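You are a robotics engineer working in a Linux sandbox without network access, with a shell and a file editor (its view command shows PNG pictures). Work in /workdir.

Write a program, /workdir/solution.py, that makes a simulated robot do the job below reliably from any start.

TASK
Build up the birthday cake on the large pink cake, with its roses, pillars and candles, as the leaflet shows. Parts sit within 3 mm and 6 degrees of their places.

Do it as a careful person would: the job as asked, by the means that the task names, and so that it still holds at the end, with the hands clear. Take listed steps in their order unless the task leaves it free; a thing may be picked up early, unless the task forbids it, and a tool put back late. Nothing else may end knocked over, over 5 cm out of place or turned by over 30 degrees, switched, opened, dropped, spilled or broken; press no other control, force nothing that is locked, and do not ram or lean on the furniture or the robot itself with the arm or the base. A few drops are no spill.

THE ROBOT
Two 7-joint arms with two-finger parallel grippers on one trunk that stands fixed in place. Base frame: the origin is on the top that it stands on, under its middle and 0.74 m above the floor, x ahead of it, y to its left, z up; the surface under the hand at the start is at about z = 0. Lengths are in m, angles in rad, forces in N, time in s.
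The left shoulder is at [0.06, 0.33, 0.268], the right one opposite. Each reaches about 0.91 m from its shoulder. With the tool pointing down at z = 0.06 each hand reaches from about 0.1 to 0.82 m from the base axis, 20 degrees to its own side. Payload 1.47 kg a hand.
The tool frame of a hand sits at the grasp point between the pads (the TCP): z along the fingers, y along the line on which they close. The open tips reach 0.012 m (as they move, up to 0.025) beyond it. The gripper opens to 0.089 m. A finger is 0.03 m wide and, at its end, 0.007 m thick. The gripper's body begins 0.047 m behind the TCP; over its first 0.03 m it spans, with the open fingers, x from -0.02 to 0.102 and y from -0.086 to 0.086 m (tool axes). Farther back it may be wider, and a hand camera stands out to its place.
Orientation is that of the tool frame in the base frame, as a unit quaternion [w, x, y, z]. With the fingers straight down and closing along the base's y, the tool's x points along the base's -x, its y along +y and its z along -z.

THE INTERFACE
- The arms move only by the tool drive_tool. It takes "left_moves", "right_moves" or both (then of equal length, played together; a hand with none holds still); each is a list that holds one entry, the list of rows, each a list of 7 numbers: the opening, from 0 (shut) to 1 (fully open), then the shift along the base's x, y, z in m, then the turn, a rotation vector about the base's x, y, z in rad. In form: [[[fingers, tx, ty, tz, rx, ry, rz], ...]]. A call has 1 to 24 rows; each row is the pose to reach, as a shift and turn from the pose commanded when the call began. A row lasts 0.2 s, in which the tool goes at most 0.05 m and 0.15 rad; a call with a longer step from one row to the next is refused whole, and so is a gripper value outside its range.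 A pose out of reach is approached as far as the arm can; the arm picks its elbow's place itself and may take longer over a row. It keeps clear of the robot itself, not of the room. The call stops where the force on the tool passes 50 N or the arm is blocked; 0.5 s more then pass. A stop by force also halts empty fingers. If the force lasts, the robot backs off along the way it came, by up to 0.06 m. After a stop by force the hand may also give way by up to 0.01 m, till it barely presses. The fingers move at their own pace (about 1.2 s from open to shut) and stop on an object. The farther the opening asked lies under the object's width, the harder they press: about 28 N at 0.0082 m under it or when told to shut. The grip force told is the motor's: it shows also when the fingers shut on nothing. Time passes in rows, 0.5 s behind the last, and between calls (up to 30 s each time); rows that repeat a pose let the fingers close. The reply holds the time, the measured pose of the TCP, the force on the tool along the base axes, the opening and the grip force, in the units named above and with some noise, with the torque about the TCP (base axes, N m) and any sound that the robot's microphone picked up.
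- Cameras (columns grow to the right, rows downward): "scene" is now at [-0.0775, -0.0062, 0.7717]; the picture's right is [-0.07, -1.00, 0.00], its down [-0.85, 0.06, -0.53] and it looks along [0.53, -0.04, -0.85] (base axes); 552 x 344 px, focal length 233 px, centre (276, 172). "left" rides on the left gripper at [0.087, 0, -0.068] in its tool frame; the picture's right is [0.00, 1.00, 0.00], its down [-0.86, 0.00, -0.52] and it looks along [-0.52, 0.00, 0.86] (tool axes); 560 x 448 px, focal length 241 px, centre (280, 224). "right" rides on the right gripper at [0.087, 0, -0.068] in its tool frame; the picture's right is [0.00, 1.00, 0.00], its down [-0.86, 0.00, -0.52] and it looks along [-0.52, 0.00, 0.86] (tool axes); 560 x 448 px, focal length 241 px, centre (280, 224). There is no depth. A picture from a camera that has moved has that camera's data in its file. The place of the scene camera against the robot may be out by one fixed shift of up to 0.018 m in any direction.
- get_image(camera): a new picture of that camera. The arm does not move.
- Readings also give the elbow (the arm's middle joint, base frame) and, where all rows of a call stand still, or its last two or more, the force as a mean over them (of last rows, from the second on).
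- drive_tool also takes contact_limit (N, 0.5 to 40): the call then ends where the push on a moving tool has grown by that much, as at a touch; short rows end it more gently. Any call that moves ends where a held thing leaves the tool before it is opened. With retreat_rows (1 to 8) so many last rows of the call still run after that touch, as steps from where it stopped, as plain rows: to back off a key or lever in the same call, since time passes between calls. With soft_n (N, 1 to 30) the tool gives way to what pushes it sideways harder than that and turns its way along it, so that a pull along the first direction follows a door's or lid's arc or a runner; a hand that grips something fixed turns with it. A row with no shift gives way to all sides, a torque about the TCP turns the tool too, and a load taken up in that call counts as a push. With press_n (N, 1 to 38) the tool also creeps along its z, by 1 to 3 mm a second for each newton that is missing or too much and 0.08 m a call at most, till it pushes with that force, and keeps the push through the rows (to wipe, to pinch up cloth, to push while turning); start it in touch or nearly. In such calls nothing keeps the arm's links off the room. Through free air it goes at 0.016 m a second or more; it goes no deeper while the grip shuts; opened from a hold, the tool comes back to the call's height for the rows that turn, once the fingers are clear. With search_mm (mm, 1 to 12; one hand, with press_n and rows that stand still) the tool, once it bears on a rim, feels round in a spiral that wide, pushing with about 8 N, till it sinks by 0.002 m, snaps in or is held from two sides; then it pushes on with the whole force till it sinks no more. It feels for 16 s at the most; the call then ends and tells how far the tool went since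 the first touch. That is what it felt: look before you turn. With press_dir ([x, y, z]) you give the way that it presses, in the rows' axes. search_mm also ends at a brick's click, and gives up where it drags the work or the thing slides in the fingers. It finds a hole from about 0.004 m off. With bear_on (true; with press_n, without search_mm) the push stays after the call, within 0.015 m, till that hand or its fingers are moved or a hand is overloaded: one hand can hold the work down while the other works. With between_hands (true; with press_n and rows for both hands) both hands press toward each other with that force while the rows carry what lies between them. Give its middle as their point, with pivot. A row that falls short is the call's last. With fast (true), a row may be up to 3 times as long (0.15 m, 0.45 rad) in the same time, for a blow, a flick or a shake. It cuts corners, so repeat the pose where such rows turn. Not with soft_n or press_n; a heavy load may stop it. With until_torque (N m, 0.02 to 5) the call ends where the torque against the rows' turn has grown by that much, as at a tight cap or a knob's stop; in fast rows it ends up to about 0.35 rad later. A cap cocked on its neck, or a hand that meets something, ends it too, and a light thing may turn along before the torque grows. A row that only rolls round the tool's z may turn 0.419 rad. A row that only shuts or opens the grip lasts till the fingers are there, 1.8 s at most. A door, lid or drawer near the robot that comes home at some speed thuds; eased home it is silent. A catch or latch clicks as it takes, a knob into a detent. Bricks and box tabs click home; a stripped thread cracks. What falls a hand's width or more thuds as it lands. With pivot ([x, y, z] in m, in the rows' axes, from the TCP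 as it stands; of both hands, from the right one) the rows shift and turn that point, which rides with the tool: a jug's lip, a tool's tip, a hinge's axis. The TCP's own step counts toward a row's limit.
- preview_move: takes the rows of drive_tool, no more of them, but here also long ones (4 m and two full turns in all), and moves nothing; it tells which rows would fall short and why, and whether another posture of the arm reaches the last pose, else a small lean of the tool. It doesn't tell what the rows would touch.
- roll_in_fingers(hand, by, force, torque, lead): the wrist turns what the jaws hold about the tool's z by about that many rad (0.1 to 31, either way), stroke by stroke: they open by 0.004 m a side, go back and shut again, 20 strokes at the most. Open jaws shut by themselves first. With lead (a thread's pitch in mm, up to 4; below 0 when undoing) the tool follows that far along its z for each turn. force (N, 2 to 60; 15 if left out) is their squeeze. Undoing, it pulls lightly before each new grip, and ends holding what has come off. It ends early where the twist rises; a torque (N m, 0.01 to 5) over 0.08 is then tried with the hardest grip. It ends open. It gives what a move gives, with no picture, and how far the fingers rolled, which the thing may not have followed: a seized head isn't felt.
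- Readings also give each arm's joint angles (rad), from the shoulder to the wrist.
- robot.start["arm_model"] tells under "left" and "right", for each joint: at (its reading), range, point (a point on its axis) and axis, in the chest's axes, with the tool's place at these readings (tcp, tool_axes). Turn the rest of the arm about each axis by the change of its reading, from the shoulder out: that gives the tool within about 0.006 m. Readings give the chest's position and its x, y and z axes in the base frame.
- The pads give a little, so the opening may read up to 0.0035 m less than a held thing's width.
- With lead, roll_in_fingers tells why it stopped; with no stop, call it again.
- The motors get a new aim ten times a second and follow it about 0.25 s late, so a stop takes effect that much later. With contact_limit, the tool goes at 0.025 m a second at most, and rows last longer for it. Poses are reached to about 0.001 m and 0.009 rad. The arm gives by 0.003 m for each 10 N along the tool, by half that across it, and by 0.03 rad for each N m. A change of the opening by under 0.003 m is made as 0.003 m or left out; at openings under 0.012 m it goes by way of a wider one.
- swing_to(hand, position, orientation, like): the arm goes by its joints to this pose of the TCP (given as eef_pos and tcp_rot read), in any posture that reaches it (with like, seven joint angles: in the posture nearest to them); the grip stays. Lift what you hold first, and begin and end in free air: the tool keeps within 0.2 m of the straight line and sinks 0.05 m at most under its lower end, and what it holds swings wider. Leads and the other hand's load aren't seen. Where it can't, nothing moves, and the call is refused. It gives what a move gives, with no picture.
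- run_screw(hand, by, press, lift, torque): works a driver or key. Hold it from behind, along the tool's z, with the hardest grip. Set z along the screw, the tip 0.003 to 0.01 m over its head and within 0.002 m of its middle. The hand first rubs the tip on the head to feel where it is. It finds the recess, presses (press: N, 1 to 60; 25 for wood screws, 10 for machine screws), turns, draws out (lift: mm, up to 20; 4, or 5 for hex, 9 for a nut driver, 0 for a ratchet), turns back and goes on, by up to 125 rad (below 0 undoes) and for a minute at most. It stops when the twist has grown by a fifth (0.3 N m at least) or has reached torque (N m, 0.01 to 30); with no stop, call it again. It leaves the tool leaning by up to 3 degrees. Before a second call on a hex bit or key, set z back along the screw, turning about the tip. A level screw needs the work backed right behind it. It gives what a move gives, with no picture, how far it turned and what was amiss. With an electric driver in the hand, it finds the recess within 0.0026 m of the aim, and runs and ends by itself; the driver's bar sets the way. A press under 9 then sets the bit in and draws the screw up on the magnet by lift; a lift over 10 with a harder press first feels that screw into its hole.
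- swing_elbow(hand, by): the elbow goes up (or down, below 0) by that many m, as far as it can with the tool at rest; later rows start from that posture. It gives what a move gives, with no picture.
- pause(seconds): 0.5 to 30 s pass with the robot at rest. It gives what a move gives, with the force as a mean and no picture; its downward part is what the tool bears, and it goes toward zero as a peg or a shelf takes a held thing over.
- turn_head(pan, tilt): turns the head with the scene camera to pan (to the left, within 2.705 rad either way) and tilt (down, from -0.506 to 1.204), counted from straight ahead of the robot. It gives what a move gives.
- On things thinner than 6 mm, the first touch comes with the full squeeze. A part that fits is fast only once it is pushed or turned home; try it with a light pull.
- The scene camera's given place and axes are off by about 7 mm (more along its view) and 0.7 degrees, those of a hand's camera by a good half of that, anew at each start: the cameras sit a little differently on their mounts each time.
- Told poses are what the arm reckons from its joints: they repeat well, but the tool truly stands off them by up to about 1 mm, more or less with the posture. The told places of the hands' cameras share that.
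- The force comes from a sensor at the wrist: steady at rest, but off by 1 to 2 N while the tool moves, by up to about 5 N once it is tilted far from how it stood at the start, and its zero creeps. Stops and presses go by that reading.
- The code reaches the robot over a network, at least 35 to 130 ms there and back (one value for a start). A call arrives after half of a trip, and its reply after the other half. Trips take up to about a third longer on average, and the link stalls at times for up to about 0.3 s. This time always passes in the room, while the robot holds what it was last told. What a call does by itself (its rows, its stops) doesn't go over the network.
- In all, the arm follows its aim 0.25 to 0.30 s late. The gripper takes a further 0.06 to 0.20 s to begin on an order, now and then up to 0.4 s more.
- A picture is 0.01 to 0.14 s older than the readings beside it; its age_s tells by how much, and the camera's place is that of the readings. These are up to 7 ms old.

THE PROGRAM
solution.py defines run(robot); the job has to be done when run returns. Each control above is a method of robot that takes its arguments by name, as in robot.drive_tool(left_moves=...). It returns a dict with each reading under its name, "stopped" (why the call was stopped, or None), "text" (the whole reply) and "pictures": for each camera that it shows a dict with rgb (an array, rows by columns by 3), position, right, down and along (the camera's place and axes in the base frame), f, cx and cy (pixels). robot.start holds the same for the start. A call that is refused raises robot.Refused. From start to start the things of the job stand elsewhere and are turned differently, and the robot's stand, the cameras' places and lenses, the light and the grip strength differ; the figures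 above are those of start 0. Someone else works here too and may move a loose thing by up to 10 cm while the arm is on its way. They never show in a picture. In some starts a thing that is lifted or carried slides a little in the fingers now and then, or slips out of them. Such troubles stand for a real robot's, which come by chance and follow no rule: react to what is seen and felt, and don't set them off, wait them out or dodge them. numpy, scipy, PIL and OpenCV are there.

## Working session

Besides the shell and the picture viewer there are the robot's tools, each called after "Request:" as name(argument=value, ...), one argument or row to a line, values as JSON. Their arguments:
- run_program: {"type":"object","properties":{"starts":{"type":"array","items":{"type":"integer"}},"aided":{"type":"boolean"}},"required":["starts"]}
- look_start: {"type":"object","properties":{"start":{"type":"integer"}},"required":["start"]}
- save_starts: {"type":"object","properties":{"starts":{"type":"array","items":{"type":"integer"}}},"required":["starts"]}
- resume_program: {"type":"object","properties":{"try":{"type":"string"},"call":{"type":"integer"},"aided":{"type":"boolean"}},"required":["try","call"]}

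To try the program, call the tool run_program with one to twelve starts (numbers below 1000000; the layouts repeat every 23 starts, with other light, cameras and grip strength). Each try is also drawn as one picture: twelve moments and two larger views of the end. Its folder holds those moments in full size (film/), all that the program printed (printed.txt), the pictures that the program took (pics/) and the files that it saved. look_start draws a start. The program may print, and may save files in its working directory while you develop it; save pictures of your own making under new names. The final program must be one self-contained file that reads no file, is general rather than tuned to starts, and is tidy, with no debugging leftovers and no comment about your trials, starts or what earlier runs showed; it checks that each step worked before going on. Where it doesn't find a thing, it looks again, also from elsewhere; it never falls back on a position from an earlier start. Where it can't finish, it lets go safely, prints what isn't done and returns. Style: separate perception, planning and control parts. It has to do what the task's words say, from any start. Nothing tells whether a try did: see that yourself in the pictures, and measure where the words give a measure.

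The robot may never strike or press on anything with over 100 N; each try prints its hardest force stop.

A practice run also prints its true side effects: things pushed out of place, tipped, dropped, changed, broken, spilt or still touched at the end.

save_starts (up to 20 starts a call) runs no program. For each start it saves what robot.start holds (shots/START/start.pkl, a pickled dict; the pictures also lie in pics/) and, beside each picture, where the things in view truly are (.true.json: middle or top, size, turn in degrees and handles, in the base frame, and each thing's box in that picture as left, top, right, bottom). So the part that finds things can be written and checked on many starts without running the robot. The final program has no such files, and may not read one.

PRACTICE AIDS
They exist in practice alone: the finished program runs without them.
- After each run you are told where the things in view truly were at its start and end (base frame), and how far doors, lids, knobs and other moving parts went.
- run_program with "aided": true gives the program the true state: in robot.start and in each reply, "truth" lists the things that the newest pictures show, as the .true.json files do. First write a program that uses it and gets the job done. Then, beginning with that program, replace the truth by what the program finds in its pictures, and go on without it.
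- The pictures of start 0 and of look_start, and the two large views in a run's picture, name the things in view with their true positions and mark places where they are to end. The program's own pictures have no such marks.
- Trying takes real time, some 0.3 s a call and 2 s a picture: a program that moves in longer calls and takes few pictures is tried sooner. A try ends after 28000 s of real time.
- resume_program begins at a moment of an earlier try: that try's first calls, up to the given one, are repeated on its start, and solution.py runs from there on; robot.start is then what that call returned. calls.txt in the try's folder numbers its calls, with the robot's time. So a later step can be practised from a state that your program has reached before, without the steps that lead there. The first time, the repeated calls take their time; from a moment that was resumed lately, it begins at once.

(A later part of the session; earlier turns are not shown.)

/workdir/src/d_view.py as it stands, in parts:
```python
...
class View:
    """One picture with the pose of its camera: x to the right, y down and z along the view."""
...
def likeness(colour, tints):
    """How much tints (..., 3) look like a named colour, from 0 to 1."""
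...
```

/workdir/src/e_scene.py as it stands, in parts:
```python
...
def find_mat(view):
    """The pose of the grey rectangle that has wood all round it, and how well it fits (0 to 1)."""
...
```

```bash
cd /workdir; cat src/t_bear.py src/u_job.py
```

```text
# ======================================================================================
# Control: the small cake
# ======================================================================================

LEAST_WEIGHT, PORTRAIT_FIT = 1.7, 0.15
SLIGHT_LEAN, MOST_LEAN = np.radians([4, 6])


class Bearer:
    """Carries the small cake on the fingers of both hands, which touch nothing but its board."""

    def __init__(self, arms, cake, plan):
        self.arms, self.cake, self.way, self.moves = arms, cake, plan.way, plan.moves
        self.holds, self.tare, self.portrait = {}, 0.0, None

    def mount(self):
        """Brings the cake onto the spike, or else back to where it stood; tells whether it got there.

        The cake slowly creeps in the fingers, so it is carried briskly.
        """
        self.approach(0)
        self.slip_under()
        lifted, aloft = raised(self.way[:1], [14 * MM, (self.way[-2] - self.way[0])[2, 3]])[0]
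        self.carry(lifted, 2 * MM)
        home = self.way[0]
        if self.weight() > LEAST_WEIGHT and self.sits_well():
            self.carry(aloft)
            self.keep_level()
            self.carry(self.way[-2])
            if self.thread():
                home = self.way[-1]
            else:
                self.bring_back(aloft, lifted)
        self.set_down(home)
        return home[2, 3] > lifted[2, 3]

    def miss(self):
        """How far the worst of the mounted cake's holes lies beside its place."""
        return norm((self.cake.holes() - transform(self.way[-1], SMALL_CAKE.holes))[:, :2]).max()

    def true_up(self):
        """Lifts the mounted cake a little on its spike, and sets it down nearer to its place."""
        self.approach(-1)
        self.slip_under()
        for pose in (self.pose(), self.way[-1]):
            self.carry(shifted(pose, UP * 6 * MM), 1.5 * MM, contact_limit=6)
        self.set_down(self.way[-1])

    def bring_back(self, aloft, lifted):
        """Carries the cake back over its stand, as long as it is still in the hands."""
        for pose in (self.way[-2], aloft):
            self.carry(pose)
            if self.weight() < LEAST_WEIGHT:
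                raise Lost(SMALL_CAKE, pose[:3, 3])
        self.carry(lifted, contact_limit=8)

    def pose(self):
        """Where the hands bear the cake."""
        return blend(*(self.arms.pose(hand) @ hold for hand, hold in self.holds.items()), 0.5)

    def note_pose(self, pose):
        self.holds = {hand: inverse(self.arms.pose(hand)) @ pose for hand in HANDS}

    def look(self):
        """How far the cake truly leans, its pose once it is set level, and the tool poses for that."""
        pose, fit = self.portrait.find([self.arms.picture(hand) for hand in HANDS], self.pose())
        pose = pose if fit > PORTRAIT_FIT else self.pose()
        return angle_between(pose[:3, 2], -UP), *righted(pose, {hand: self.arms.pose(hand) for hand in HANDS})

    def sits_well(self):
        """Whether the cake has come up level. If it has slid, it is brought back over its stand."""
        lifted = self.pose()
        lean, pose, _ = self.look()
        if lean > MOST_LEAN:
            self.note_pose(pose)
            self.carry(lifted, 1 * MM, contact_limit=5)
        return lean <= MOST_LEAN

    def keep_level(self):
        """Sets the cake level if it has slid in the fingers, for the more it leans, the faster it slides."""
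        for _ in range(3):
            lean, pose, tools = self.look()
            if lean < SLIGHT_LEAN:
                return
            self.arms.slide_all(tools, 2 * MM, 1)
            self.note_pose(pose)

    def weight(self):
        self.arms.rest()
        return -sum(self.arms.force(hand)[2] for hand in HANDS) - self.tare

    def carry(self, goal, pace=20 * MM, **options):
        for _ in range(4):
            if not (self.arms.bear(self.pose(), goal, pace, **options) and self.arms.was_false_alarm()):
                return

    def bring_to(self, height, pace, **options):
        self.carry(shifted(self.pose(), UP * (height - self.pose()[2, 3])), pace, **options)

    def beside(self, pose, back, slack=RIM_SLACK):
        """The tool poses for a cake at that pose, with the fingers just clear of its rim and drawn back that far."""
        return {move.hand: drawn_back(outward(pose @ inverse(move.hold), pose, slack), back) for move in self.moves}

    def closer(self, tools, distance):
        """The tool poses, each moved level toward the other by that distance."""
        sides = {hand: unit((tool - self.cake.pose)[:3, 3] * [1, 1, 0]) for hand, tool in tools.items()}
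        return {hand: shifted(tools[hand], distance * unit(sides[OTHER[hand]] - sides[hand])) for hand in HANDS}

    def approach(self, end):
        """Takes both hands to their places beside the cake, at the given end of its way."""
        tools = self.beside(self.way[end], STAND_OFF)
        for move in self.moves:
            self.arms.grip(move.hand, move.opening)
        for first, second in (self.moves[::-1], self.moves):
            self.arms.go(first.hand, tools[first.hand], first.joints[end])
            with contextlib.suppress(NoWay):
                return self.arms.go(second.hand, tools[second.hand], second.joints[end], may_shift_other=False)
        raise NoWay('no free way for both arms')

    def slip_under(self):
        """Slides the fingers down beside the cake's board, and then in under its rim."""
        for back, pace in ((25 * MM, 10 * MM), (0, 3 * MM)):
            if self.arms.slide_all(self.beside(self.cake.pose, back), pace, 2, contact_limit=5):
                self.arms.slide_all(self.beside(self.cake.pose, STAND_OFF), 10 * MM)
                raise Setback('the fingers met something on their way under the small cake')
        self.tare = self.weight()
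        self.arms.slide_all(self.closer(self.beside(self.cake.pose, 0, 0), SQUEEZE), 1 * MM, 2, contact_limit=14)
        self.note_pose(self.cake.pose)
        self.portrait = Portrait([self.arms.picture(hand) for hand in HANDS], self.cake, self.arms.planner.random)

    def thread(self):
        """Lowers the cake over the spike's tip. If the tip takes its weight, it has missed, and it tries beside that."""
        home = self.way[-1]
        tip = home[2, 3] + SMALL_CAKE.entry
        for shift in [np.zeros(3), *(3.5 * MM * circle(6))]:
            self.keep_level()
            self.carry(shifted(home, shift + UP * (SMALL_CAKE.entry + 7 * MM)), 6 * MM)
            full = self.weight()
            if full < LEAST_WEIGHT:
                break
            self.bring_to(tip - 6 * MM, 1.2 * MM, contact_limit=5)
            if self.weight() > 0.35 * full:
                return True
            self.bring_to(tip + 7 * MM, 1.5 * MM)
        return False

    def set_down(self, home):
        """Lowers the cake till it stands, and draws the fingers out from under it."""
        self.bring_to(home[2, 3] - 1 * MM, 1 * MM, contact_limit=5)
        self.cake.place(home)
        self.release()

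    def release(self):
        """Takes the hands straight apart, so as not to turn the cake, and then away."""
        pose = self.pose()
        self.arms.slide_all(self.closer({hand: self.arms.pose(hand) for hand in HANDS}, -SQUEEZE), 1 * MM, 1)
        self.arms.slide_all(self.beside(pose, 0, RIM_SLACK + 1 * MM), 1.5 * MM, 1)
        self.arms.slide_all(self.beside(pose, STAND_OFF, RIM_SLACK + 1 * MM), 8 * MM)


# ======================================================================================
# Control: the job
# ======================================================================================

FAIR_COST, DETOUR_COST, PATIENCE = 8.0, 4.5, 12
TOUCH, PUSH, PULL = 3.0, 6.5, 14.0
PLAY, SNUG = 0.7 * MM, 1.7 * MM


class Builder:
    """Brings the parts into their seats, one after the other."""

    def __init__(self, robot):
        self.world = World()
        self.planner = Planner(robot.start, self.world)
        self.handling = Handling(self.planner)
        self.arms = Arms(robot, self.planner)
        self.scout = Scout(self.arms)
        self.close_views, self.detours = {}, collections.Counter()
        self.held, self.fumbles = None, 0

    def build(self):
        """Takes the leaflet's steps in order. The roses, which stay within reach, are checked again at the end."""
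        for attempts_left in (2, 1, 0):
            try:
                self.scout.survey()
                break
            except Setback:
                if not attempts_left:
                    raise
                self.arms.park()
        for seats in self.scout.seats + self.scout.seats[:1]:
            self.complete(seats)
            if len(seats) > 1:
                with contextlib.suppress(NoWay):
                    self.scout.review(seats)
                self.complete(seats)

    def finish(self):
        """Puts down whatever is still in a hand, and takes the hands away from the work."""
        for _ in range(3):
            with contextlib.suppress(Setback):
                if self.held:
                    self.lay_down([])
        with contextlib.suppress(Setback):
            self.arms.park()

    def undone(self):
        """The names of the parts that are not in their places."""
        if not self.scout.seats:
            return ['all parts']
        return [seat.shape.name for seats in self.scout.seats for seat in seats if not seat.part]

    def complete(self, seats):
        """Works till the seats of one step are filled, and sorts out what goes wrong on the way."""
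        trouble, in_vain = None, 0
        while free := [seat for seat in seats if not seat.part]:
            if in_vain > PATIENCE:
                raise trouble or Setback(f'a {free[0].shape.name} would not go into its place')
            self.handling.whim = 0.1 * max(in_vain - 1, 0)
            try:
                if trouble:
                    self.recover(trouble)
                trouble = None
                self.advance(free)
            except Setback as setback:
                trouble = setback
            in_vain = 0 if any(seat.part for seat in free) else in_vain + 1

    def recover(self, trouble):
        """Finds out again what the trouble has put in doubt."""
        self.close_views.clear()
        if self.held:
            self.fumbles += 1
            self.feel()
        if isinstance(trouble, NoWay):
            self.arms.park()
        elif isinstance(trouble, Lost) and trouble.shape in PARTS:
            self.scout.search(trouble.shape, trouble.spot)
        elif isinstance(trouble, Lost):
            self.scout.search_cake(trouble.shape)

    def advance(self, seats):
        """Takes one step toward filling the seats: seats a part, or brings it to where it is easier to take."""
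        if self.held:
            hand, thing, hold = self.held
            put = self.insertion(seats, thing, hand, hold[None], np.zeros(1)) if self.fumbles < 3 else None
        elif seats[0].shape is SMALL_CAKE:
            return self.mount(seats[0])
        else:
            thing, pick, put = self.choose(seats)
            if seat := self.seat_under(thing, seats):
                return self.confirm(thing, seat)
            if pick is None:
                return self.shove(thing)
            self.take(thing, pick)
        if put is None:
            return self.lay_down(seats)
        return self.insert(min(seats, key=lambda seat: norm((put.tool @ put.hold - seat.pose)[:3, 3])), put)

    def mount(self, seat):
        """Sets the small cake on the spike, once there is room for the hands on both sides of it."""
        scout, small = self.scout, self.scout.small
        if scout.lacking(HOLDER):
            scout.search(HOLDER, small.top)
        scout.check_spike(seat)
        scout.locate(small, 20 * MM)
        plan = plan_cradle(self.handling, small, seat)
        if plan is None:
            return self.clear_stand(seat)
        bearer = Bearer(self.arms, small, plan)
        if not bearer.mount():
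            raise Setback('the small cake did not get onto the spike')
        for attempts_left in (2, 1, 0):
            scout.locate(small, 8 * MM, 12 * MM)
            if norm(small.top - seat.pose[:3, 3]) > 4 * MM:
                raise Setback('the small cake does not sit on the plate')
            if bearer.miss() < SNUG or not attempts_left:
                break
            with contextlib.suppress(Setback):
                bearer.true_up()
        seat.part = small
        return None

    def clear_stand(self, seat):
        """Takes away a loose part that keeps the hands from the small cake."""
        small = self.scout.small
        near = sorted(self.scout.loose(HOLDER) + self.scout.loose(CANDLE), key=lambda thing: small.distance(thing.middle))
        thing = next((thing for i, thing in enumerate(near) if plan_cradle(self.handling, small, seat, near[:i + 1])), None)
        if thing is None:
            raise Setback('no way to take the small cake')
        self.close_views[thing] = self.scout.inspect(thing)
        detour = self.handling.paired(thing, functools.partial(self.laying, thing), False)
        if detour is None:
            return self.shove(thing)
        self.take(thing, detour[0])
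        return self.lay_down([])

    @staticmethod
    def seat_under(thing, seats):
        """The seat in which a part stands already, or None."""
        for seat in seats:
            miss = thing.top - seat.pose[:3, 3]
            if seat.shape is thing.shape and thing.axis[2] < -0.99 and norm(miss[:2]) < 3 * MM and miss[2] < seat.shape.entry - 4 * MM:
                return seat
        return None

    def choose(self, seats):
        """The part to take next, and its pick and insertion if it has any. Awkward parts go first, while there is most room."""
        shapes = dict.fromkeys(seat.shape for seat in seats)
        plans, parts = [], [thing for shape in shapes for thing in self.scout.loose(shape)]
        for thing in sorted(parts, key=lambda thing: -thing.axis[2]):
            if thing not in self.close_views:
                self.close_views[thing] = self.scout.inspect(thing)
            if self.seat_under(thing, seats):
                return thing, None, None
            direct = self.handling.paired(thing, functools.partial(self.insertion, seats, thing), True)
            if direct:
                plans.append((direct[1].cost, thing, *direct))
            toll = DETOUR_COST * (1 + self.detours[thing])
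            if not direct or direct[1].cost > toll + 1:
                detour = self.handling.paired(thing, functools.partial(self.laying, thing), False)
                if detour:
                    plans.append((detour[1].cost + toll, thing, detour[0], None))
            if any(plan[0] < FAIR_COST for plan in plans):
                break
        if plans:
            return min(plans, key=lambda plan: plan[0])[1:]
        if len(parts) < len(seats):
            raise Lost(next(seat.shape for seat in seats if self.scout.lacking(seat.shape)), seats[0].mouth)
        return min(parts, key=lambda thing: self.detours[thing]), None, None

    def insertion(self, seats, thing, hand, holds, costs):
        return self.handling.insertion(hand, thing, holds, costs, [seat for seat in seats if seat.shape is thing.shape])

    def layings(self, thing, hand, holds, costs, count):
        return self.handling.layings(hand, thing, holds, costs, self.handling.free_spots(hand, self.scout.board, thing), count)

    def laying(self, thing, hand, holds, costs):
        return next(iter(self.layings(thing, hand, holds, costs, 1)), None)

    def serves(self, put, thing, seats):
        """Whether a part that this move has laid down can then be taken straight to a seat."""
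        pose = put.tool @ put.hold
        floor = level_under(pose[:3, 3], [self.world.mat()])
        lying = Thing(thing.shape, frame(axes_along(pose[:3, 2] * [1, 1, 0], UP), pose[:3, 3] * [1, 1, 0] + UP * (floor + thing.shape.radius)))
        self.world.add(lying)
        plan = self.handling.paired(lying, functools.partial(self.insertion, seats, lying), True)
        self.world.items.remove(lying)
        return plan is not None and plan[1].cost < FAIR_COST

    def shove(self, thing):
        """Gets a part out of a corner: pushes it from behind if there is room for that, else drags it by its top."""
        self.detours[thing] += 1
        plans = {on_top: move for on_top in (False, True) if (move := self.handling.shoving(thing, on_top))}
        if not plans:
            raise Setback(f'no way to take a {thing.name}')
        on_top, move = min(plans.items(), key=lambda plan: plan[1].cost)
        arms, hand, shift = self.arms, move.hand, (move.tool @ move.hold - thing.pose)[:3, 3]
        self.handling.shunned.append(move.tool)
        del self.close_views[thing]
        arms.grip(hand, move.opening)
        arms.go(hand, shifted(move.tool, UP * LIFT), move.joints)
        arms.slide(hand, shifted(move.tool, UP * (8 if on_top else 22) * MM), 12 * MM, 1)
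        touched = arms.slide(hand, shifted(move.tool, -UP * 5 * MM * on_top), 1.5 * MM, 1, contact_limit=TOUCH)
        start = arms.pose(hand)
        if on_top:
            arms.slide(hand, shifted(start, shift), 4 * MM, 1, press_n=5, press_dir=[0, 0, -1], contact_limit=PULL)
        elif not touched:
            arms.slide(hand, shifted(move.tool, shift), 4 * MM, 1, contact_limit=PUSH)
        thing.place(shifted(thing.pose, (arms.pose(hand) - start)[:3, 3] * [1, 1, 0]))
        arms.slide(hand, shifted(arms.pose(hand), UP * LIFT), 10 * MM)

    def take(self, thing, pick):
        """Closes in on the part, looks once more, pinches it and lifts it."""
        arms, hand, views, before = self.arms, pick.hand, self.close_views.pop(thing), thing.pose
        arms.grip(hand, pick.opening)
        arms.go(hand, drawn_back(pick.tool, STAND_OFF), pick.joints)
        self.scout.check(thing, views + [arms.picture(hand)])
        tool = self.handling.eased(hand, thing.pose @ inverse(before) @ pick.tool, pick)
        arms.slide(hand, drawn_back(tool, 22 * MM), rests=1)
        arms.slide(hand, tool, 4 * MM, 2, contact_limit=TOUCH + 1)
        barred = norm(arms.pose(hand)[:3, 3] - tool[:3, 3]) > 4 * MM
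        if barred or arms.grip(hand, 0.0) < 2.5 * MM:
            self.handling.shunned.append(tool)
            arms.grip(hand, pick.opening)
            arms.slide(hand, drawn_back(tool, STAND_OFF))
            raise Setback(f'the fingers {"did not get to" if barred else "missed"} a {thing.name}')
        self.world.items.remove(thing)
        self.note_hold(hand, thing, pinched(inverse(arms.pose(hand)) @ thing.pose, thing.shape))
        arms.slide(hand, shifted(arms.pose(hand), UP * 15 * MM), 5 * MM, contact_limit=PULL)
        arms.slide(hand, shifted(tool, UP * LIFT), 15 * MM)
        self.feel()

    def note_hold(self, hand, thing, hold):
        self.held = (hand, thing, hold)
        self.arms.load[hand] = thing.shape.balls(hold)

    def forget_hold(self):
        self.arms.load[self.held[0]], self.held, self.fumbles = np.zeros((0, 4)), None, 0

    def feel(self):
        """Makes sure that the part is still between the fingers."""
        hand, thing, _ = self.held
        self.arms.rest()
        if self.arms.opening(hand) < 2.5 * MM:
            self.forget_hold()
            raise Lost(thing.shape, self.arms.pose(hand)[:3, 3])

    def let_go(self, opening, rise):
        hand, thing, hold = self.held
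        tool = self.arms.pose(hand)
        self.arms.grip(hand, opening)
        self.forget_hold()
        self.world.add(thing).place(tool @ hold)
        self.arms.slide(hand, shifted(self.arms.pose(hand), UP * 15 * MM), 5 * MM)
        self.arms.slide(hand, shifted(tool, UP * rise))

    def lay_down(self, seats):
        """Lays the held part on a free spot, if possible so that it is easy to take to one of the seats."""
        hand, thing, hold = self.held
        puts = self.layings(thing, hand, hold[None], np.zeros(1), 10)
        if not puts:
            raise Setback(f'no place to lay down a {thing.name}')
        meant = thing.shape is not PLATE and any(seat.shape is thing.shape for seat in seats)
        put = next((put for put in puts if meant and self.serves(put, thing, seats)), puts[0])
        self.arms.go(hand, shifted(put.tool, UP * LIFT), put.joints)
        self.feel()
        self.arms.slide(hand, shifted(put.tool, UP * 15 * MM))
        self.arms.slide(hand, shifted(put.tool, -UP * MM), 2 * MM, 1, contact_limit=TOUCH)
        self.let_go(put.opening, LIFT)
        self.detours[thing] += 1

    def measure_hold(self, seat, put, trust, sides):
        """Looks at the held part over its seat and corrects the hold; returns the part's pose."""
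        arms, (hand, thing, hold) = self.arms, self.held
        thing.place(arms.pose(hand) @ hold)
        views = self.scout.register(self.scout.watch(hand, thing, seat, put.joints, sides), seat, thing.solids)
        pose = fit_held(thing.shape, [view.past(self.world.solids()) for view in views], thing.pose,
                        arms.pose(hand), self.planner.random, trust)
        self.note_hold(hand, thing, inverse(arms.pose(hand)) @ pose)
        return pose

    def align(self, seat, put, trust, sides):
        """Hovers over the seat till it is known how the part lies in the hand; returns the move that fits that, or None."""
        arms, (hand, thing, _), entry = self.arms, self.held, seat.shape.entry
        for _ in range(4):
            hover = shifted(put.tool, UP * (entry + HOVER - (put.tool @ put.hold - seat.pose)[2, 3]))
            if norm((arms.pose(hand) - hover)[:3, 3]) > 0.03 or np.abs(arms.joints(hand) - put.joints[1]).max() > 0.45:
                arms.go(hand, shifted(put.tool, UP * (entry + LIFT)), put.joints)
            arms.slide(hand, hover, 12 * MM, 1)
            self.feel()
            pose = self.measure_hold(seat, put, trust, sides)
            put = self.handling.insertion(hand, thing, self.held[2][None], np.zeros(1), [seat], pose)
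            if put is None or (steps_between(arms.pose(hand), put.tool, 1, 0.09) == 1 and norm((pose - seat.pose)[:2, 3]) < 5 * MM):
                break
        return put

    def feel_in(self, seat, put, count, span):
        """Lowers the held part into the seat's mouth, trying beside the aim if it bears on the rim; tells whether it went in.

        Once its tapered tip is past the rim, it gets a firmer push.
        """
        arms, hand, entry = self.arms, put.hand, seat.shape.entry
        mouth = shifted(put.tool, UP * (entry - (put.tool @ put.hold - seat.pose)[2, 3]))
        for probe in probes(seat, put.tool, count, span):
            arms.slide(hand, shifted(probe @ mouth, UP * 4 * MM), 6 * MM, 2)
            arms.slide(hand, shifted(probe @ mouth, UP * 3 * MM), 1 * MM, 2)
            idle = arms.force(hand)[2]
            for limit in (TOUCH, PUSH - 1.5):
                stopped = arms.slide(hand, shifted(probe @ mouth, -UP * min(0.6 * entry, 8 * MM)), 0.8 * MM, 2, contact_limit=limit)
                if not stopped and arms.force(hand)[2] - idle < limit / 2:
                    return True
                if (mouth - arms.pose(hand))[2, 3] < 3.5 * MM:
                    break
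            arms.slide(hand, shifted(arms.pose(hand), UP * 8 * MM), 4 * MM)
        return False

    def use_play(self, hand, seat):
        """Shifts a part within the play of its hole, to make up for the small cake standing a little off its place."""
        for base in self.scout.placed():
            if base.part is seat.host:
                miss = min((transform(base.pose, base.shape.holes) - seat.mouth) * [1, 1, 0], key=norm)
                self.arms.slide(hand, shifted(self.arms.pose(hand), miss * PLAY / max(norm(miss), 2.5 * PLAY)))

    def insert(self, seat, put):
        """Brings the held part over its seat, feels it in and pushes it home."""
        (hand, thing, hold), planned = self.held, put.tool
        if thing.shape is PLATE:
            self.note_hold(hand, thing, self.scout.find_feet(hand, hold))
            put = self.insertion([seat], thing, hand, self.held[2][None], np.zeros(1))
        for trust, sides, count, span in ((0.11, 1, 2, 2 * MM), (0.02, 2, 6, 2 * MM), (0.02, 2, 8, 3.5 * MM)):
            put = put and self.align(seat, put, trust, sides)
            if put and self.feel_in(seat, put, count, span):
                self.use_play(hand, seat)
                self.arms.press(hand, put.tool[2, 3], PUSH)
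                self.let_go(put.opening, seat.shape.entry + LIFT)
                return self.confirm(thing, seat)
        self.handling.shunned.append(planned)
        self.arms.slide(hand, shifted(self.arms.pose(hand), UP * LIFT))
        return self.lay_down([seat])

    def confirm(self, thing, seat):
        """Checks that the part stands in its seat, and pushes it down while it stands proud."""
        self.close_views.pop(thing, None)
        for _ in range(3):
            height = self.scout.gauge(thing, seat)
            if height < 1.8 * MM:
                seat.part = thing
                return thing.place(seat.pose)
            thing.place(shifted(seat.pose, UP * height))
            tamp = self.seat_under(thing, [seat]) and self.handling.tamping(thing, seat)
            if not tamp:
                break
            self.arms.grip(tamp.hand, 0.0)
            self.arms.go(tamp.hand, shifted(tamp.tool, UP * LIFT), tamp.joints)
            self.arms.slide(tamp.hand, shifted(tamp.tool, UP * (height + 3 * MM)), 12 * MM, 1)
            self.arms.press(tamp.hand, tamp.tool[2, 3], PUSH)
            self.arms.slide(tamp.hand, shifted(tamp.tool, UP * LIFT))
        raise Setback(f'a {thing.name} does not go home')
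```

```bash
cd /workdir; sed -n 80,139p src/d_view.py; cat > tmp/t110.py <<'E'
exec(open('/workdir/tmp/load.py').read())
from PIL import Image
def picview(p):
    j=json.load(open(p[:-3]+'json')); j['rgb']=np.array(Image.open(p).convert('RGB')); return j
if __name__=='__main__':
  for n in ('000','006','012','018'):
    j=picview(f'/workdir/runs/041_start158/pics/{n}_scene.png')
    if n=='000': print({k:v for k,v in j.items() if k!='rgb'})
    try: v=View(j)
    except Exception as e: print(e); break
    m,fit=find_mat(v); print(n,fit,None if m is None else m[:3,3])
    if n=='000':
        print(v.tints[190,270],v.tints[200,265],v.tints[250,330],v.tints[220,320])
        cv2.imwrite('/workdir/tmp/m.png',np.hstack([likeness('grey',v.tints),likeness('wood',v.tints)])*255)
E
python3 tmp/t110.py; head -30 runs/041_start158/calls.txt
```

```text
    def blind_to(self, solids):
        """The same view, with nothing seen in front of these solids either."""
        other = copy.copy(self)
        other.screen = np.where(self.depth_of(solids) < np.minimum(self.screen + 0.03, 5), 0, self.screen) if solids else self.screen
        return other

    def sees(self, points, slack=3 * MM):
        """Whether points lie in the picture with nothing known before them."""
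        pixels = self.project(points)
        column, row = np.moveaxis(np.clip(np.round(pixels), 0, self.size - 1).astype(int), -1, 0)
        return self.shows(pixels, 2) & (self.screen[row, column] > norm(points - self.eye) - slack)


def likeness(colour, tints):
    """How much tints (..., 3) look like a named colour, from 0 to 1."""
    light, red, blue = np.moveaxis(tints, -1, 0)
    return {
        'red': lambda: ramp(red, 0.55, 0.9) * ramp(blue, -0.7, -0.3),
        'yellow': lambda: ramp(blue, -0.65, -1.05) * ramp(red, 0.6, 0.42),
        'gold': lambda: ramp(red + blue, -0.25, -0.42) * ramp(blue, -0.3, -0.5),
        'shiny': lambda: np.maximum(likeness('gold', tints), ramp(light, 5.4, 5.5)),
        'blue': lambda: ramp(blue - red, 0.12, 0.3),
        'white': lambda: ramp(blue, -0.33, -0.22) * ramp(red + blue, 0.1, 0) * ramp(light + 2 * (red - blue), 4.8, 5.3),
        'pink': lambda: ramp(red, 0.04, 0.1) * ramp(blue, -0.13, -0.05) * ramp(light, 4.4, 4.8),
        'grey': lambda: ramp(red - blue, 0.16, 0.06) * ramp(red, 0.09, 0.04) * ramp(np.abs(light - 4.3), 1.2, 0.8),
        'ivory': lambda: (ramp(light + 6 * (red - blue), 4.6, 5.2) * ramp(red - blue + 0.15 * light, 1.28, 1.15)
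                          * ramp(light, 3.6, 4.1) * ramp(red + blue, 0.25, 0.12)),
        'pale': lambda: ramp(light, 3.7, 4.1) * ramp(red, 0.75, 0.5) * ramp(blue, -0.6, -0.35) * ramp(blue - red, 0.12, 0.04),
        'wood': lambda: ramp(red - blue, 0.3, 0.45) * ramp(red, 0.06, 0.14) * ramp(blue, -0.15, -0.25),
    }[colour]()


def contrast(tints, others, half=0.35):
    """How clearly two colours differ, from 0 to 1; a difference of `half` gives 0.5."""
    difference = norm((tints - others) * np.array([1, 2, 2], np.float32))
    return difference / (difference + half)


def pooled(views, images, points, doubt=0.3):
    """The mean of the images at the points, over the views that see them; unseen points get 0."""
    total, count = 0, doubt
    for view, image in zip(views, images):
        seen = view.sees(points)
        total, count = total + seen * sample(image, view.project(points)), count + seen
    return total / count


def search(score, start, spread, random, rounds=12, count=80):
    """Climbs to a peak of a score that takes many rows of values at once; returns the values and their score."""
    middle, scatter, weights = np.array(start, float), np.diag(spread), np.log(count // 5 + 0.5) - np.log1p(range(count // 5))
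    weights /= weights.sum()
    for _ in range(rounds):
        steps = random.normal(size=(count // 2, len(middle))) @ scatter.T
        steps = np.vstack([steps, -steps])
        best = steps[np.argsort(-score(middle + steps))[:len(weights)]]
        middle = middle + weights @ best
        scatter = np.linalg.cholesky(0.25 * scatter @ scatter.T + 0.75 * (best.T * weights) @ best + 1e-18 * np.eye(len(middle)))
    return middle, score(middle[None])[0]


{'position': [-0.0773, 0.002, 0.7717], 'right': [0.0255, -0.9997, 0.0], 'down': [-0.8475, -0.0216, -0.5304], 'along': [0.5303, 0.0135, -0.8477], 'f': 238.5, 'cx': 276.0, 'cy': 172.0, 'age_s': 0.035}
000 0.21083578684973336 [ 0.4242 -0.0382  0.01  ]
[ 4.7094  0.0206 -0.0968] [ 4.6757  0.0255 -0.087 ] [ 5.0972  0.2888 -0.4698] [ 5.2131  0.2505 -0.4129]
006 0.18857270498124382 [ 0.4242 -0.0382  0.01  ]
012 0.21972911774166043 [ 0.4346 -0.0491  0.01  ]
018 0.18276582748170883 [ 0.4416 -0.0493  0.01  ]
1 3.8 s swing_to
2 6.4 s swing_to
3 7.5 s turn_head
4 8.7 s pause
5 8.8 s get_image
6 10.6 s swing_to
7 11.7 s swing_to
8 13.1 s turn_head
9 14.2 s pause
10 14.3 s get_image
11 16.2 s swing_to
12 17.1 s swing_to
13 18.7 s turn_head
14 19.8 s pause
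15 20.0 s get_image
16 21.9 s swing_to
17 22.8 s swing_to
18 24.7 s swing_to
19 25.6 s swing_to
20 27.0 s turn_head
21 28.1 s pause
22 28.2 s get_image
23 30.1 s swing_to
24 31.0 s swing_to
25 32.4 s turn_head
26 33.5 s pause
27 33.6 s get_image
28 35.5 s swing_to
29 36.5 s swing_to
30 38.1 s turn_head[ WARN:0@1.524] global loadsave.cpp:1063 imwrite_ Unsupported depth image for selected encoder is fallbacked to CV_8U.
```

View /workdir/runs/041_start171/film.png

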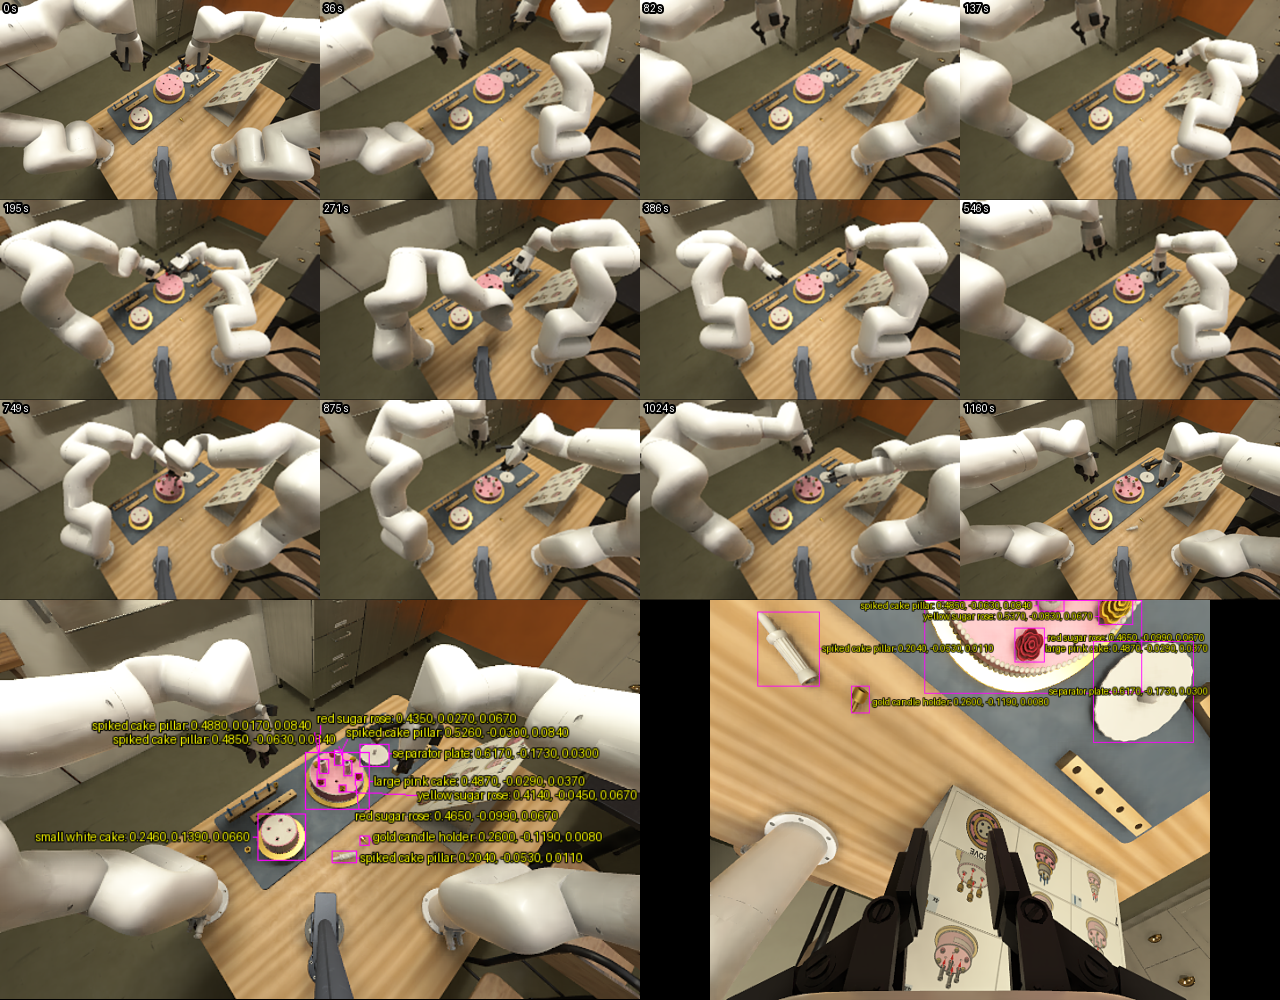

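```bash
cd /workdir; awk '$2>900 && $2<1110' runs/041_start171/calls.txt | awk '{printf "%s %s %s | ", $1,$2,$4} END{print ""}'; ls runs/041_start171/pics | grep png | tail -50 | tr '\n' ' '; ls runs/041_start171; cat src/r_motion.py src/b_robot.py
```

```text
582 901.4 swing_to | 583 902.6 pause | 584 902.7 get_image | 585 905.7 swing_to | 586 906.8 pause | 587 906.9 get_image | 588 909.8 swing_to | 589 910.9 pause | 590 911.0 get_image | 591 913.2 swing_to | 592 914.3 pause | 593 914.4 get_image | 594 917.0 swing_to | 595 919.8 swing_to | 596 920.9 pause | 597 921.0 get_image | 598 925.3 pause | 599 929.3 swing_to | 600 930.4 pause | 601 930.5 get_image | 602 932.7 swing_to | 603 933.8 pause | 604 933.9 get_image | 605 936.4 swing_to | 606 937.5 pause | 607 937.6 get_image | 608 940.3 swing_to | 609 942.0 swing_to | 610 943.1 pause | 611 943.2 get_image | 612 945.4 swing_to | 613 946.5 pause | 614 946.6 get_image | 615 948.1 swing_to | 616 949.2 pause | 617 949.3 get_image | 618 953.5 pause | 619 958.1 swing_to | 620 959.2 pause | 621 959.4 get_image | 622 960.9 swing_to | 623 962.0 pause | 624 962.1 get_image | 625 964.5 swing_to | 626 965.6 pause | 627 965.6 get_image | 628 967.6 swing_to | 629 968.7 pause | 630 968.8 get_image | 631 970.1 swing_to | 632 971.2 pause | 633 971.3 get_image | 634 973.6 swing_to | 635 975.1 swing_to | 636 976.5 swing_to | 637 977.5 pause | 638 977.6 get_image | 639 981.8 pause | 640 986.1 swing_to | 641 987.2 pause | 642 987.3 get_image | 643 991.3 swing_to | 644 992.4 pause | 645 992.5 get_image | 646 994.5 swing_to | 647 995.9 swing_to | 648 997.9 swing_to | 649 999.0 pause | 650 999.1 get_image | 651 1003.4 swing_to | 652 1004.5 pause | 653 1004.6 get_image | 654 1007.2 swing_to | 655 1008.5 swing_to | 656 1009.6 swing_to | 657 1010.8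 swing_to | 658 1011.9 swing_to | 659 1013.0 pause | 660 1013.1 get_image | 661 1014.6 swing_to | 662 1015.7 pause | 663 1015.8 get_image | 664 1020.0 pause | 665 1023.7 swing_to | 666 1024.8 pause | 667 1024.9 get_image | 668 1026.8 swing_to | 669 1028.2 swing_to | 670 1031.1 swing_to | 671 1032.2 pause | 672 1032.3 get_image | 673 1035.3 swing_to | 674 1036.4 pause | 675 1036.5 get_image | 676 1038.0 swing_to | 677 1039.1 pause | 678 1039.2 get_image | 679 1042.0 swing_to | 680 1043.1 pause | 681 1043.2 get_image | 682 1045.2 swing_to | 683 1046.7 swing_to | 684 1048.0 swing_to | 685 1049.1 pause | 686 1049.2 get_image | 687 1053.4 pause | 688 1056.7 swing_to | 689 1057.8 pause | 690 1057.9 get_image | 691 1060.2 swing_to | 692 1061.3 pause | 693 1061.5 get_image | 694 1065.0 swing_to | 695 1066.1 pause | 696 1066.2 get_image | 697 1068.3 swing_to | 698 1070.2 swing_to | 699 1071.3 pause | 700 1071.4 get_image | 701 1073.3 swing_to | 702 1074.5 pause | 703 1074.6 get_image | 704 1076.7 swing_to | 705 1078.1 swing_to | 706 1079.4 swing_to | 707 1080.5 pause | 708 1080.6 get_image | 709 1084.9 pause | 710 1088.1 swing_to | 711 1089.2 pause | 712 1089.4 get_image | 713 1092.8 swing_to | 714 1093.9 pause | 715 1094.0 get_image | 716 1096.0 swing_to | 717 1097.0 pause | 718 1097.2 get_image | 719 1098.9 swing_to | 720 1100.4 swing_to | 721 1102.6 swing_to | 722 1103.7 pause | 723 1103.8 get_image | 724 1105.3 swing_to | 725 1106.4 pause | 726 1106.5 get_image | 727 1109.5 swing_to | 
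624_right.png 627_left.png 631_left.png 634_right.png 637_left.png 640_right.png 643_left.png 648_right.png 652_left.png 655_left.png 658_left.png 662_right.png 665_right.png 668_left.png 672_right.png 675_left.png 678_left.png 681_right.png 685_left.png 691_right.png 695_left.png 698_left.png 704_right.png 707_left.png 717_right.png 720_left.png 725_left.png 731_right.png 734_right.png 737_left.png 740_right.png 746_right.png 750_left.png 753_left.png 756_left.png 760_right.png 763_right.png 770_right.png 774_left.png 777_left.png 780_left.png 786_right.png 789_left.png 792_right.png 796_right.png 799_right.png 802_left.png 805_right.png 808_right.png 815_right.png calls.txt
film
film.png
pics
printed.txt
solution.py
# ======================================================================================
# Control: moving the arms
# ======================================================================================

MOST_ROWS = 24


class Setback(Exception):
    """A step did not work out; the job may try it another way."""


class NoWay(Setback):
    """An arm cannot get where it is wanted."""


class Lost(Setback):
    """A thing of the shape is not at the spot where it was expected."""

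    def __init__(self, shape, spot):
        super().__init__(f'a {shape.name} is missing')
        self.shape, self.spot = shape, spot


class Arms:
    """Moves the two arms and keeps their latest readings."""

    def __init__(self, robot, planner):
        self.robot, self.planner, self.reading = robot, planner, robot.start
        self.rested = False
        self.asked = {hand: WIDEST for hand in HANDS}
        self.load = {hand: np.zeros((0, 4)) for hand in HANDS}
        self.mounts = {hand: MOUNT for hand in HANDS}
        self.casts = {hand: np.zeros(3, np.float32) for hand in HANDS}

    def pose(self, hand):
        turn = Rotation.from_quat(np.roll(self.reading[hand + '_tcp_rot'], -1))
        return frame(turn.as_matrix(), self.reading[hand + '_eef_pos'])

    def joints(self, hand):
        return np.array(self.reading[hand + '_joint angles'])

    def opening(self, hand):
        return float(self.reading[hand + '_opening'])

    def force(self, hand):
        return np.array(self.reading.get(hand + '_mean force', self.reading[hand + '_force']))

    def body(self, hand):
        """The hand and what it holds, as balls in the tool frame."""
        return np.vstack([hand_balls(self.opening(hand)), self.load[hand]])

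    def occupied(self, hand):
        return self.planner.occupied(hand, self.joints(hand), self.body(hand))

    def picture(self, hand):
        """A picture from a hand, or from the head for None, once the arms have come to rest."""
        if not self.rested:
            self.rest()
        camera = hand or 'scene'
        view = View(self.robot.get_image(camera=camera)['pictures'][camera], hand)
        if hand:
            view.tool = frame(view.pose[:3, :3] @ MOUNT[:3, :3].T, self.pose(hand)[:3, 3])
            view.pose = view.tool @ self.mounts[hand]
            view.tints -= self.casts[hand]
        for side in HANDS:
            view.robot += self.planner.arms[side].solids(self.joints(side), self.pose(side), self.opening(side))
        return view

    def rest(self):
        self.reading, self.rested = self.robot.pause(seconds=0.5), True

    def drive(self, paths, **options):
        """Takes each hand through its poses, one to a row; tells whether it was stopped on the way."""
        moves = {}
        for hand, poses in paths.items():
            now = self.pose(hand)
            turns = rotation_vector(poses[:, :3, :3] @ now[:3, :3].T)
            grip = np.full(len(poses), self.asked[hand] / WIDEST)
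            moves[hand + '_moves'] = [np.c_[grip, poses[:, :3, 3] - now[:3, 3], turns].tolist()]
        try:
            self.reading, self.rested = self.robot.drive_tool(**moves, **options), False
        except self.robot.Refused as refusal:
            raise NoWay(f'a move was refused: {refusal}') from refusal
        return bool(self.reading['stopped'])

    def was_false_alarm(self):
        """Whether the last move was stopped only because fingers that pinch nothing lost touch with something."""
        return 'left the tool' in (self.reading['stopped'] or '') and not any(len(load) for load in self.load.values())

    def slide(self, hand, goal, pace=25 * MM, rests=0, **options):
        return self.slide_all({hand: goal}, pace, rests, **options)

    def slide_all(self, goals, pace, rests=0, **options):
        """Moves each tool along a straight line and keeps it there for some rows; tells whether it was stopped."""
        for _ in range(3):
            rows = min(max(steps_between(self.pose(hand), goal, pace, 0.1) for hand, goal in goals.items()), MOST_ROWS - rests)
            shares = np.minimum(np.arange(1, rows + rests + 1) / rows, 1)
            stopped = self.drive({hand: blend(self.pose(hand), goal, shares) for hand, goal in goals.items()}, **options)
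            if not self.was_false_alarm():
                break
        return stopped

    def bear(self, start, goal, pace, **options):
        """Moves both hands as one, so that what they bear goes gently from one pose to another; tells of a stop."""
        calls = steps_between(start, goal, pace * (MOST_ROWS - 1), 0.5)
        for begin, end in itertools.pairwise(blend(start, goal, np.linspace(0, 1, calls + 1))):
            rows = np.clip(steps_between(begin, end, pace, 0.025), 3, MOST_ROWS - 1)
            speeds = np.r_[np.minimum(np.minimum(np.arange(rows), np.arange(rows)[::-1]) + 1, 3), 0]
            motions = blend(begin, end, np.cumsum(speeds) / speeds.sum()) @ inverse(begin)
            if self.drive({hand: motions @ self.pose(hand) for hand in HANDS}, **options):
                return True
        return False

    def grip(self, hand, opening):
        """Drives the fingers to an opening and returns the one that they reach."""
        self.asked[hand] = opening
        self.drive({hand: self.pose(hand)[None]})
        return self.opening(hand)

    def press(self, hand, height, most):
        """Pushes the tool down to a height, making up for the arm's give, with about `most` newtons at most.

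        It ends unloaded, and returns by how much it stayed above that height.
        """
        idle, give = self.force(hand)[2], 0.0
        for _ in range(4):
            spare = most - (self.force(hand)[2] - idle)
            goal = shifted(self.pose(hand), UP * (height - self.pose(hand)[2, 3]))
            stopped = self.slide(hand, goal, 1.5 * MM, 2, contact_limit=float(np.clip(spare, 3, 30)))
            short = self.pose(hand)[2, 3] - height
            give = 0.0 if stopped else give + short
            if stopped or short < 0.4 * MM or self.force(hand)[2] - idle > most - 2:
                break
        if give > 0.5 * MM:
            self.slide(hand, shifted(self.pose(hand), UP * min(give, 5 * MM)))
        return short

    def swing(self, hand, joints, pose=None, splits=3):
        """Goes straight through the joints' space, in halves where the tool would stray too far."""
        now = self.joints(hand)
        if pose is None:
            pose = self.planner.arms[hand].forward(joints[None])[0][0]
        if not splits or self.planner.is_direct(hand, now, joints):
            turn = np.roll(Rotation.from_matrix(pose[:3, :3]).as_quat(), 1)
            self.rested = False
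            try:
                self.reading = self.robot.swing_to(hand=hand, position=pose[:3, 3].tolist(),
                                                   orientation=turn.tolist(), like=joints.tolist())
            except self.robot.Refused as refusal:
                if not splits:
                    raise NoWay(f'the {hand} arm cannot swing there: {refusal}') from refusal
            else:
                if not self.reading['stopped']:
                    return
                if not (splits and self.was_false_alarm()):
                    raise Setback(f'the {hand} arm was stopped: {self.reading["stopped"]}')
                now = self.joints(hand)
        self.swing(hand, (now + joints) / 2, None, splits - 1)
        self.swing(hand, joints, pose, splits - 1)

    def go(self, hand, pose, track, may_shift_other=True):
        """Takes the hand to a pose in free air, moving the other arm aside if it is in the way.

        `track` is the posture for that pose, or several that the hand is about to take, ending with that one.
        A wrist that is bent back gets a wide berth: short of room, the robot would swing its elbow out instead.
        """
        body, other, track = self.body(hand), OTHER[hand], np.atleast_2d(track)
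        berth = np.array([0, 0, 0, 0.08 * (track[-1, 5] < BENT_BACK)])
        rival, now, joints, route = self.occupied(other) + berth, self.joints(hand), track[-1], None
        if self.planner.apart(*self.planner.arms[hand].balls(track, body), rival).min() > ROUTE_GAP:
            route = self.planner.route(hand, now, joints, body, rival)
        if route is None and may_shift_other and (alone := self.planner.route(hand, now, joints, body, None)) is not None:
            way = np.vstack([track, *(np.linspace(a, b, 4) for a, b in zip([now, *alone], alone))])
            self.step_aside(other, self.planner.occupied(hand, way, body) + berth)
            route = self.planner.route(hand, now, joints, body, self.occupied(other))
        if route is None:
            raise NoWay(f'no free way for the {hand} arm')
        for via in route[:-1]:
            self.swing(hand, via)
        self.swing(hand, joints, pose)

    def step_aside(self, hand, keep_off=np.zeros((0, 4))):
        """Parks the hand, fingers down, well away from the given balls."""
        arm = self.planner.arms[hand]
        outward = np.sign(arm.shoulder[1])
        swivel, span, height, yaw = grid(np.arange(-0.4, 1.3, 0.2), [0.25, 0.35, 0.45], [0.25, 0.33, 0.42], [-1, 0, 1]).T
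        places = arm.shoulder * [1, 1, 0] + direction(outward * swivel) * span[:, None] + height[:, None] * UP
        poses = upright(places, outward * swivel + yaw)
        for berth in (0.07, 0.03, 0.0):
            found = self.planner.choose(hand, poses, np.zeros(len(poses)), self.joints(hand), self.body(hand),
                                        keep_off + [0, 0, 0, berth])
            if found:
                break
        self.go_to_any(found, may_shift_other=False)

    def park(self):
        """Takes both hands up and away from the work, as far as there is a way."""
        for hand in sorted(HANDS, key=lambda hand: -self.pose(hand)[2, 3]):
            with contextlib.suppress(NoWay):
                self.step_aside(hand, self.occupied(OTHER[hand]))

    def go_to_any(self, options, may_shift_other=True):
        """Goes to the cheapest of the options (cost, hand, pose, joints) that has a free way; returns its hand."""
        for _, hand, pose, joints in sorted(options, key=lambda option: option[0]):
            try:
                self.go(hand, pose, joints, may_shift_other)
                return hand
            except NoWay:
                continue
        raise NoWay('no free way for an arm')


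# ======================================================================================
# Models: the robot
# ======================================================================================

HANDS = ('left', 'right')
OTHER = {'left': 'right', 'right': 'left'}
WIDEST = 89 * MM
PAD_HALF_WIDTH = 15 * MM
MOUNT = frame(np.array([[0, 1, 0], [-0.8558, 0, -0.5173], [-0.5173, 0, 0.8558]]).T, (0.087, 0, -0.068))
HEAD_POST = [Cylinder(np.zeros(3), UP, 0.2, 0.055), Box(frame(origin=(0.02, 0, 0.11)), (0.068, 0.03, 0.025)),
             Cylinder(np.array([-0.05, 0, 0.15]), UP, 0.75, 0.075)]


def finger_reach(opening):
    """How far the finger tips stand beyond the tool's origin; they swing on 55 mm links."""
    sideways = 35.5 * MM - (WIDEST - opening) / 2
    return np.sqrt((55 * MM) ** 2 - sideways ** 2) - 30 * MM


def hand_boxes(opening):
    """The hand in the tool frame, as two lists of boxes: the fingers and the rest."""
    gap, tip = opening / 2 / MM, finger_reach(opening) / MM
    knuckle = np.array([46, -44]) + np.array([32, -21]) * opening / WIDEST

    def block(centre, half, axes=np.eye(3)):
        return Box(frame(axes, np.array(centre) * MM), np.array(half) * MM)

    def link(side, a, b, half_x, half_y):
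        ends = [np.array([0, side * y, z]) * MM for y, z in (a, b)]
        return Box.between(*ends, half_x * MM, half_y * MM)

    fingers, rest = [], []
    for side in (-1, 1):
        fingers += [block((0, side * (gap + 3.5), tip - 19), (15, 3.5, 19)),
                    block((0, side * (gap + 8.5), tip - 27), (9, 4.5, 18))]
        rest += [link(side, (gap + 10, tip - 47), (20, -68), 15, 7),
                 link(side, (gap + 13, tip - 45), knuckle, 9, 9),
                 link(side, knuckle, (35, -85), 9, 9),
                 block((0, side * 47, -165), (10, 10, 10))]
    rest += [block((-15, 0, -53), (6, 50, 6)), block((25, 0, -53), (6, 50, 6)),
             block((4.5, 0, -66), (27, 51, 19)), block((0, 0, -112), (37, 50, 37)),
             block((-44, 0, -100), (14, 17, 20)), block((0, 0, -225), (40, 40, 78)),
             block((95, 0, -82), (16, 16, 16), MOUNT[:3, :3]),
             Box.between(np.array([85, 0, -92]) * MM, np.array([38, 0, -124]) * MM, 7 * MM, 7 * MM)]
    return fingers, rest


@functools.lru_cache(64)
def hand_balls(opening):
    """The hand as balls (x, y, z, radius) in the tool frame; all but the fingers get some slack."""
    fingers, rest = hand_boxes(opening)
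    corners = grid([-14 * MM, 14 * MM], np.outer([-1, 1], opening / 2 + np.array([1, 6]) * MM).ravel(),
                   [finger_reach(opening) - 1 * MM], [1 * MM])
    return np.vstack([corners] + [box.balls() for box in fingers] + [box.balls() + [0, 0, 0, 3 * MM] for box in rest])


class Arm:
    """Kinematics of one arm, from the model in the start reading."""

    LIMIT_MARGIN = np.array([0.3, 0.15, 0.3, 0.15, 0.35, 0.12, 0.4])
    COLUMN = [(0, 0.11), (0.08, 0.07), (0.14, 0.07), (0.2, 0.07), (0.26, 0.075)]
    UPPER_ARM = [(0, 82), (0.17, 82), (0.35, 82), (0.35, 40), (0.35, 0), (0.6, 0)]
    BALL_RADII = np.array([56, 56, 56, 56, 56, 60, 60, 60, 60, 60, 85, 70, 62, 62, 70, 58, 58, 58]) * MM

    def __init__(self, start, hand):
        model = start['arm_model'][hand]
        chest = frame(np.array(start['chest axes']).T, start['chest position'])
        self.low, self.high = np.array(model['range']).T
        self.points = transform(chest, np.array(model['point']))
        self.axes = unit(np.array(model['axis']) @ chest[:3, :3].T)
        tool_axes = rotation(rotation_vector(np.array(model['tool_axes']).T))
        self.tool = chest @ frame(tool_axes, model['tcp'])
        self.tool, self.points, self.axes = (x[0] for x in self.forward(-np.array([model['at']])))
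        self.shoulder = self.points[1]
        self.column = np.array([[*(self.shoulder - UP * drop), radius] for drop, radius in self.COLUMN])
        self.signs = np.sign(self.axes[range(7), [2, 1, 2, 1, 2, 1, 2]])

    def forward(self, joints):
        """Tool poses, and a point on and the direction of each joint's axis, for joints (n, 7)."""
        turns = rotation(joints[:, :, None] * self.axes)
        axes, shift = np.tile(np.eye(3), (len(joints), 1, 1)), np.zeros((len(joints), 3))
        points, directions = [], []
        for j in range(7):
            points.append(axes @ self.points[j] + shift)
            directions.append(axes @ self.axes[j])
            axes = axes @ turns[:, j]
            shift = points[-1] - axes @ self.points[j]
        return frame(axes, shift) @ self.tool, np.stack(points, 1), np.stack(directions, 1)

    def postures(self, poses):
        """Elbow-up joints (..., 2, 7) for both wrist branches, and whether each is usable."""
        upper, fore, wrist = np.diff(self.points[[1, 3, 4, 6]], axis=0)
        motion = (poses @ inverse(self.tool))[..., None, :, :]
        turned = motion[..., :3, :3]
        flange = turned @ self.points[6] + motion[..., :3, 3] - self.shoulder
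        branch = np.array([1.0, -1.0])
        centre = (flange - turned[..., 2] * wrist[2]) * np.ones((2, 1))
        for _ in range(9):
            span, swivel = norm(centre), azimuth_of(centre)
            slope = np.arctan2(norm(centre[..., :2]), centre[..., 2])
            spread = (upper @ upper - fore @ fore) / span
            cosines = (span + spread) / 2 / norm(upper), (span - spread) / 2 / norm(fore)
            lean = slope - np.arccos(np.clip(cosines[0], -1, 1)) - np.arctan2(upper[0], upper[2])
            bend = slope + np.arccos(np.clip(cosines[1], -1, 1)) - np.arctan2(fore[0], fore[2])
            forearm = about(2, swivel) @ about(1, bend)
            rest = np.swapaxes(forearm, -1, -2) @ turned
            twist = np.arctan2(branch * rest[..., 1, 2], branch * rest[..., 0, 2])
            nod = branch * np.arccos(np.clip(rest[..., 2, 2], -1, 1))
            previous, centre = centre, flange - forearm @ about(2, twist) @ about(1, nod) @ wrist
        roll = np.arctan2(branch * rest[..., 2, 1], -branch * rest[..., 2, 0])
        joints = np.stack([swivel, lean, 0 * lean, bend - lean, twist, nod, roll], -1) * self.signs
        usable = (norm(centre - previous) < 2 * MM) & (np.maximum(*np.abs(cosines)) < 0.992)
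        within = (joints > self.low + self.LIMIT_MARGIN) & (joints < self.high - self.LIMIT_MARGIN)
        return joints, usable & within.all(-1)

    def balls(self, joints, hand):
        """Centres (n, m, 3) and radii (m) of balls that cover the arm and the hand's balls."""
        tools, points, axes = self.forward(joints)
        shoulder, upper_end, elbow, wrist, flange = (points[:, j] for j in (1, 2, 3, 4, 6))
        along = axes[:, 4] * np.sign(np.sum(axes[:, 4] * (wrist - elbow), -1))[:, None]
        inward, across = (-np.sign(self.shoulder[1]) * self.signs[j] * axes[:, j] for j in (1, 3))
        centres = [shoulder + (upper_end - shoulder) * share + inward * aside * MM for share, aside in self.UPPER_ARM]
        centres += [(centres[-1] + elbow + across * 0.05) / 2] + [elbow + across * aside for aside in (-0.05, 0, 0.05)]
        centres += [wrist - along * back for back in (0.33, 0.26, 0.19, 0.12, 0.05)]
        centres += [wrist - axes[:, 5] * 0.04, wrist + axes[:, 5] * 0.04, (2 * wrist + flange) / 3]
        centres = np.concatenate([np.stack(centres, 1), transform(tools, hand[:, :3])], 1)
        return centres, np.r_[self.BALL_RADII, hand[:, 3]]

    def solids(self, joints, tool, opening):
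        """The arm and its hand as solids, to tell what they hide."""
        centres, radii = self.balls(joints[None], np.zeros((0, 4)))
        balls = np.vstack([self.column, np.c_[centres[0], radii]])
        return [Ball(ball[:3], ball[3]) for ball in balls] + [box.moved(tool) for box in sum(hand_boxes(opening), [])]
```

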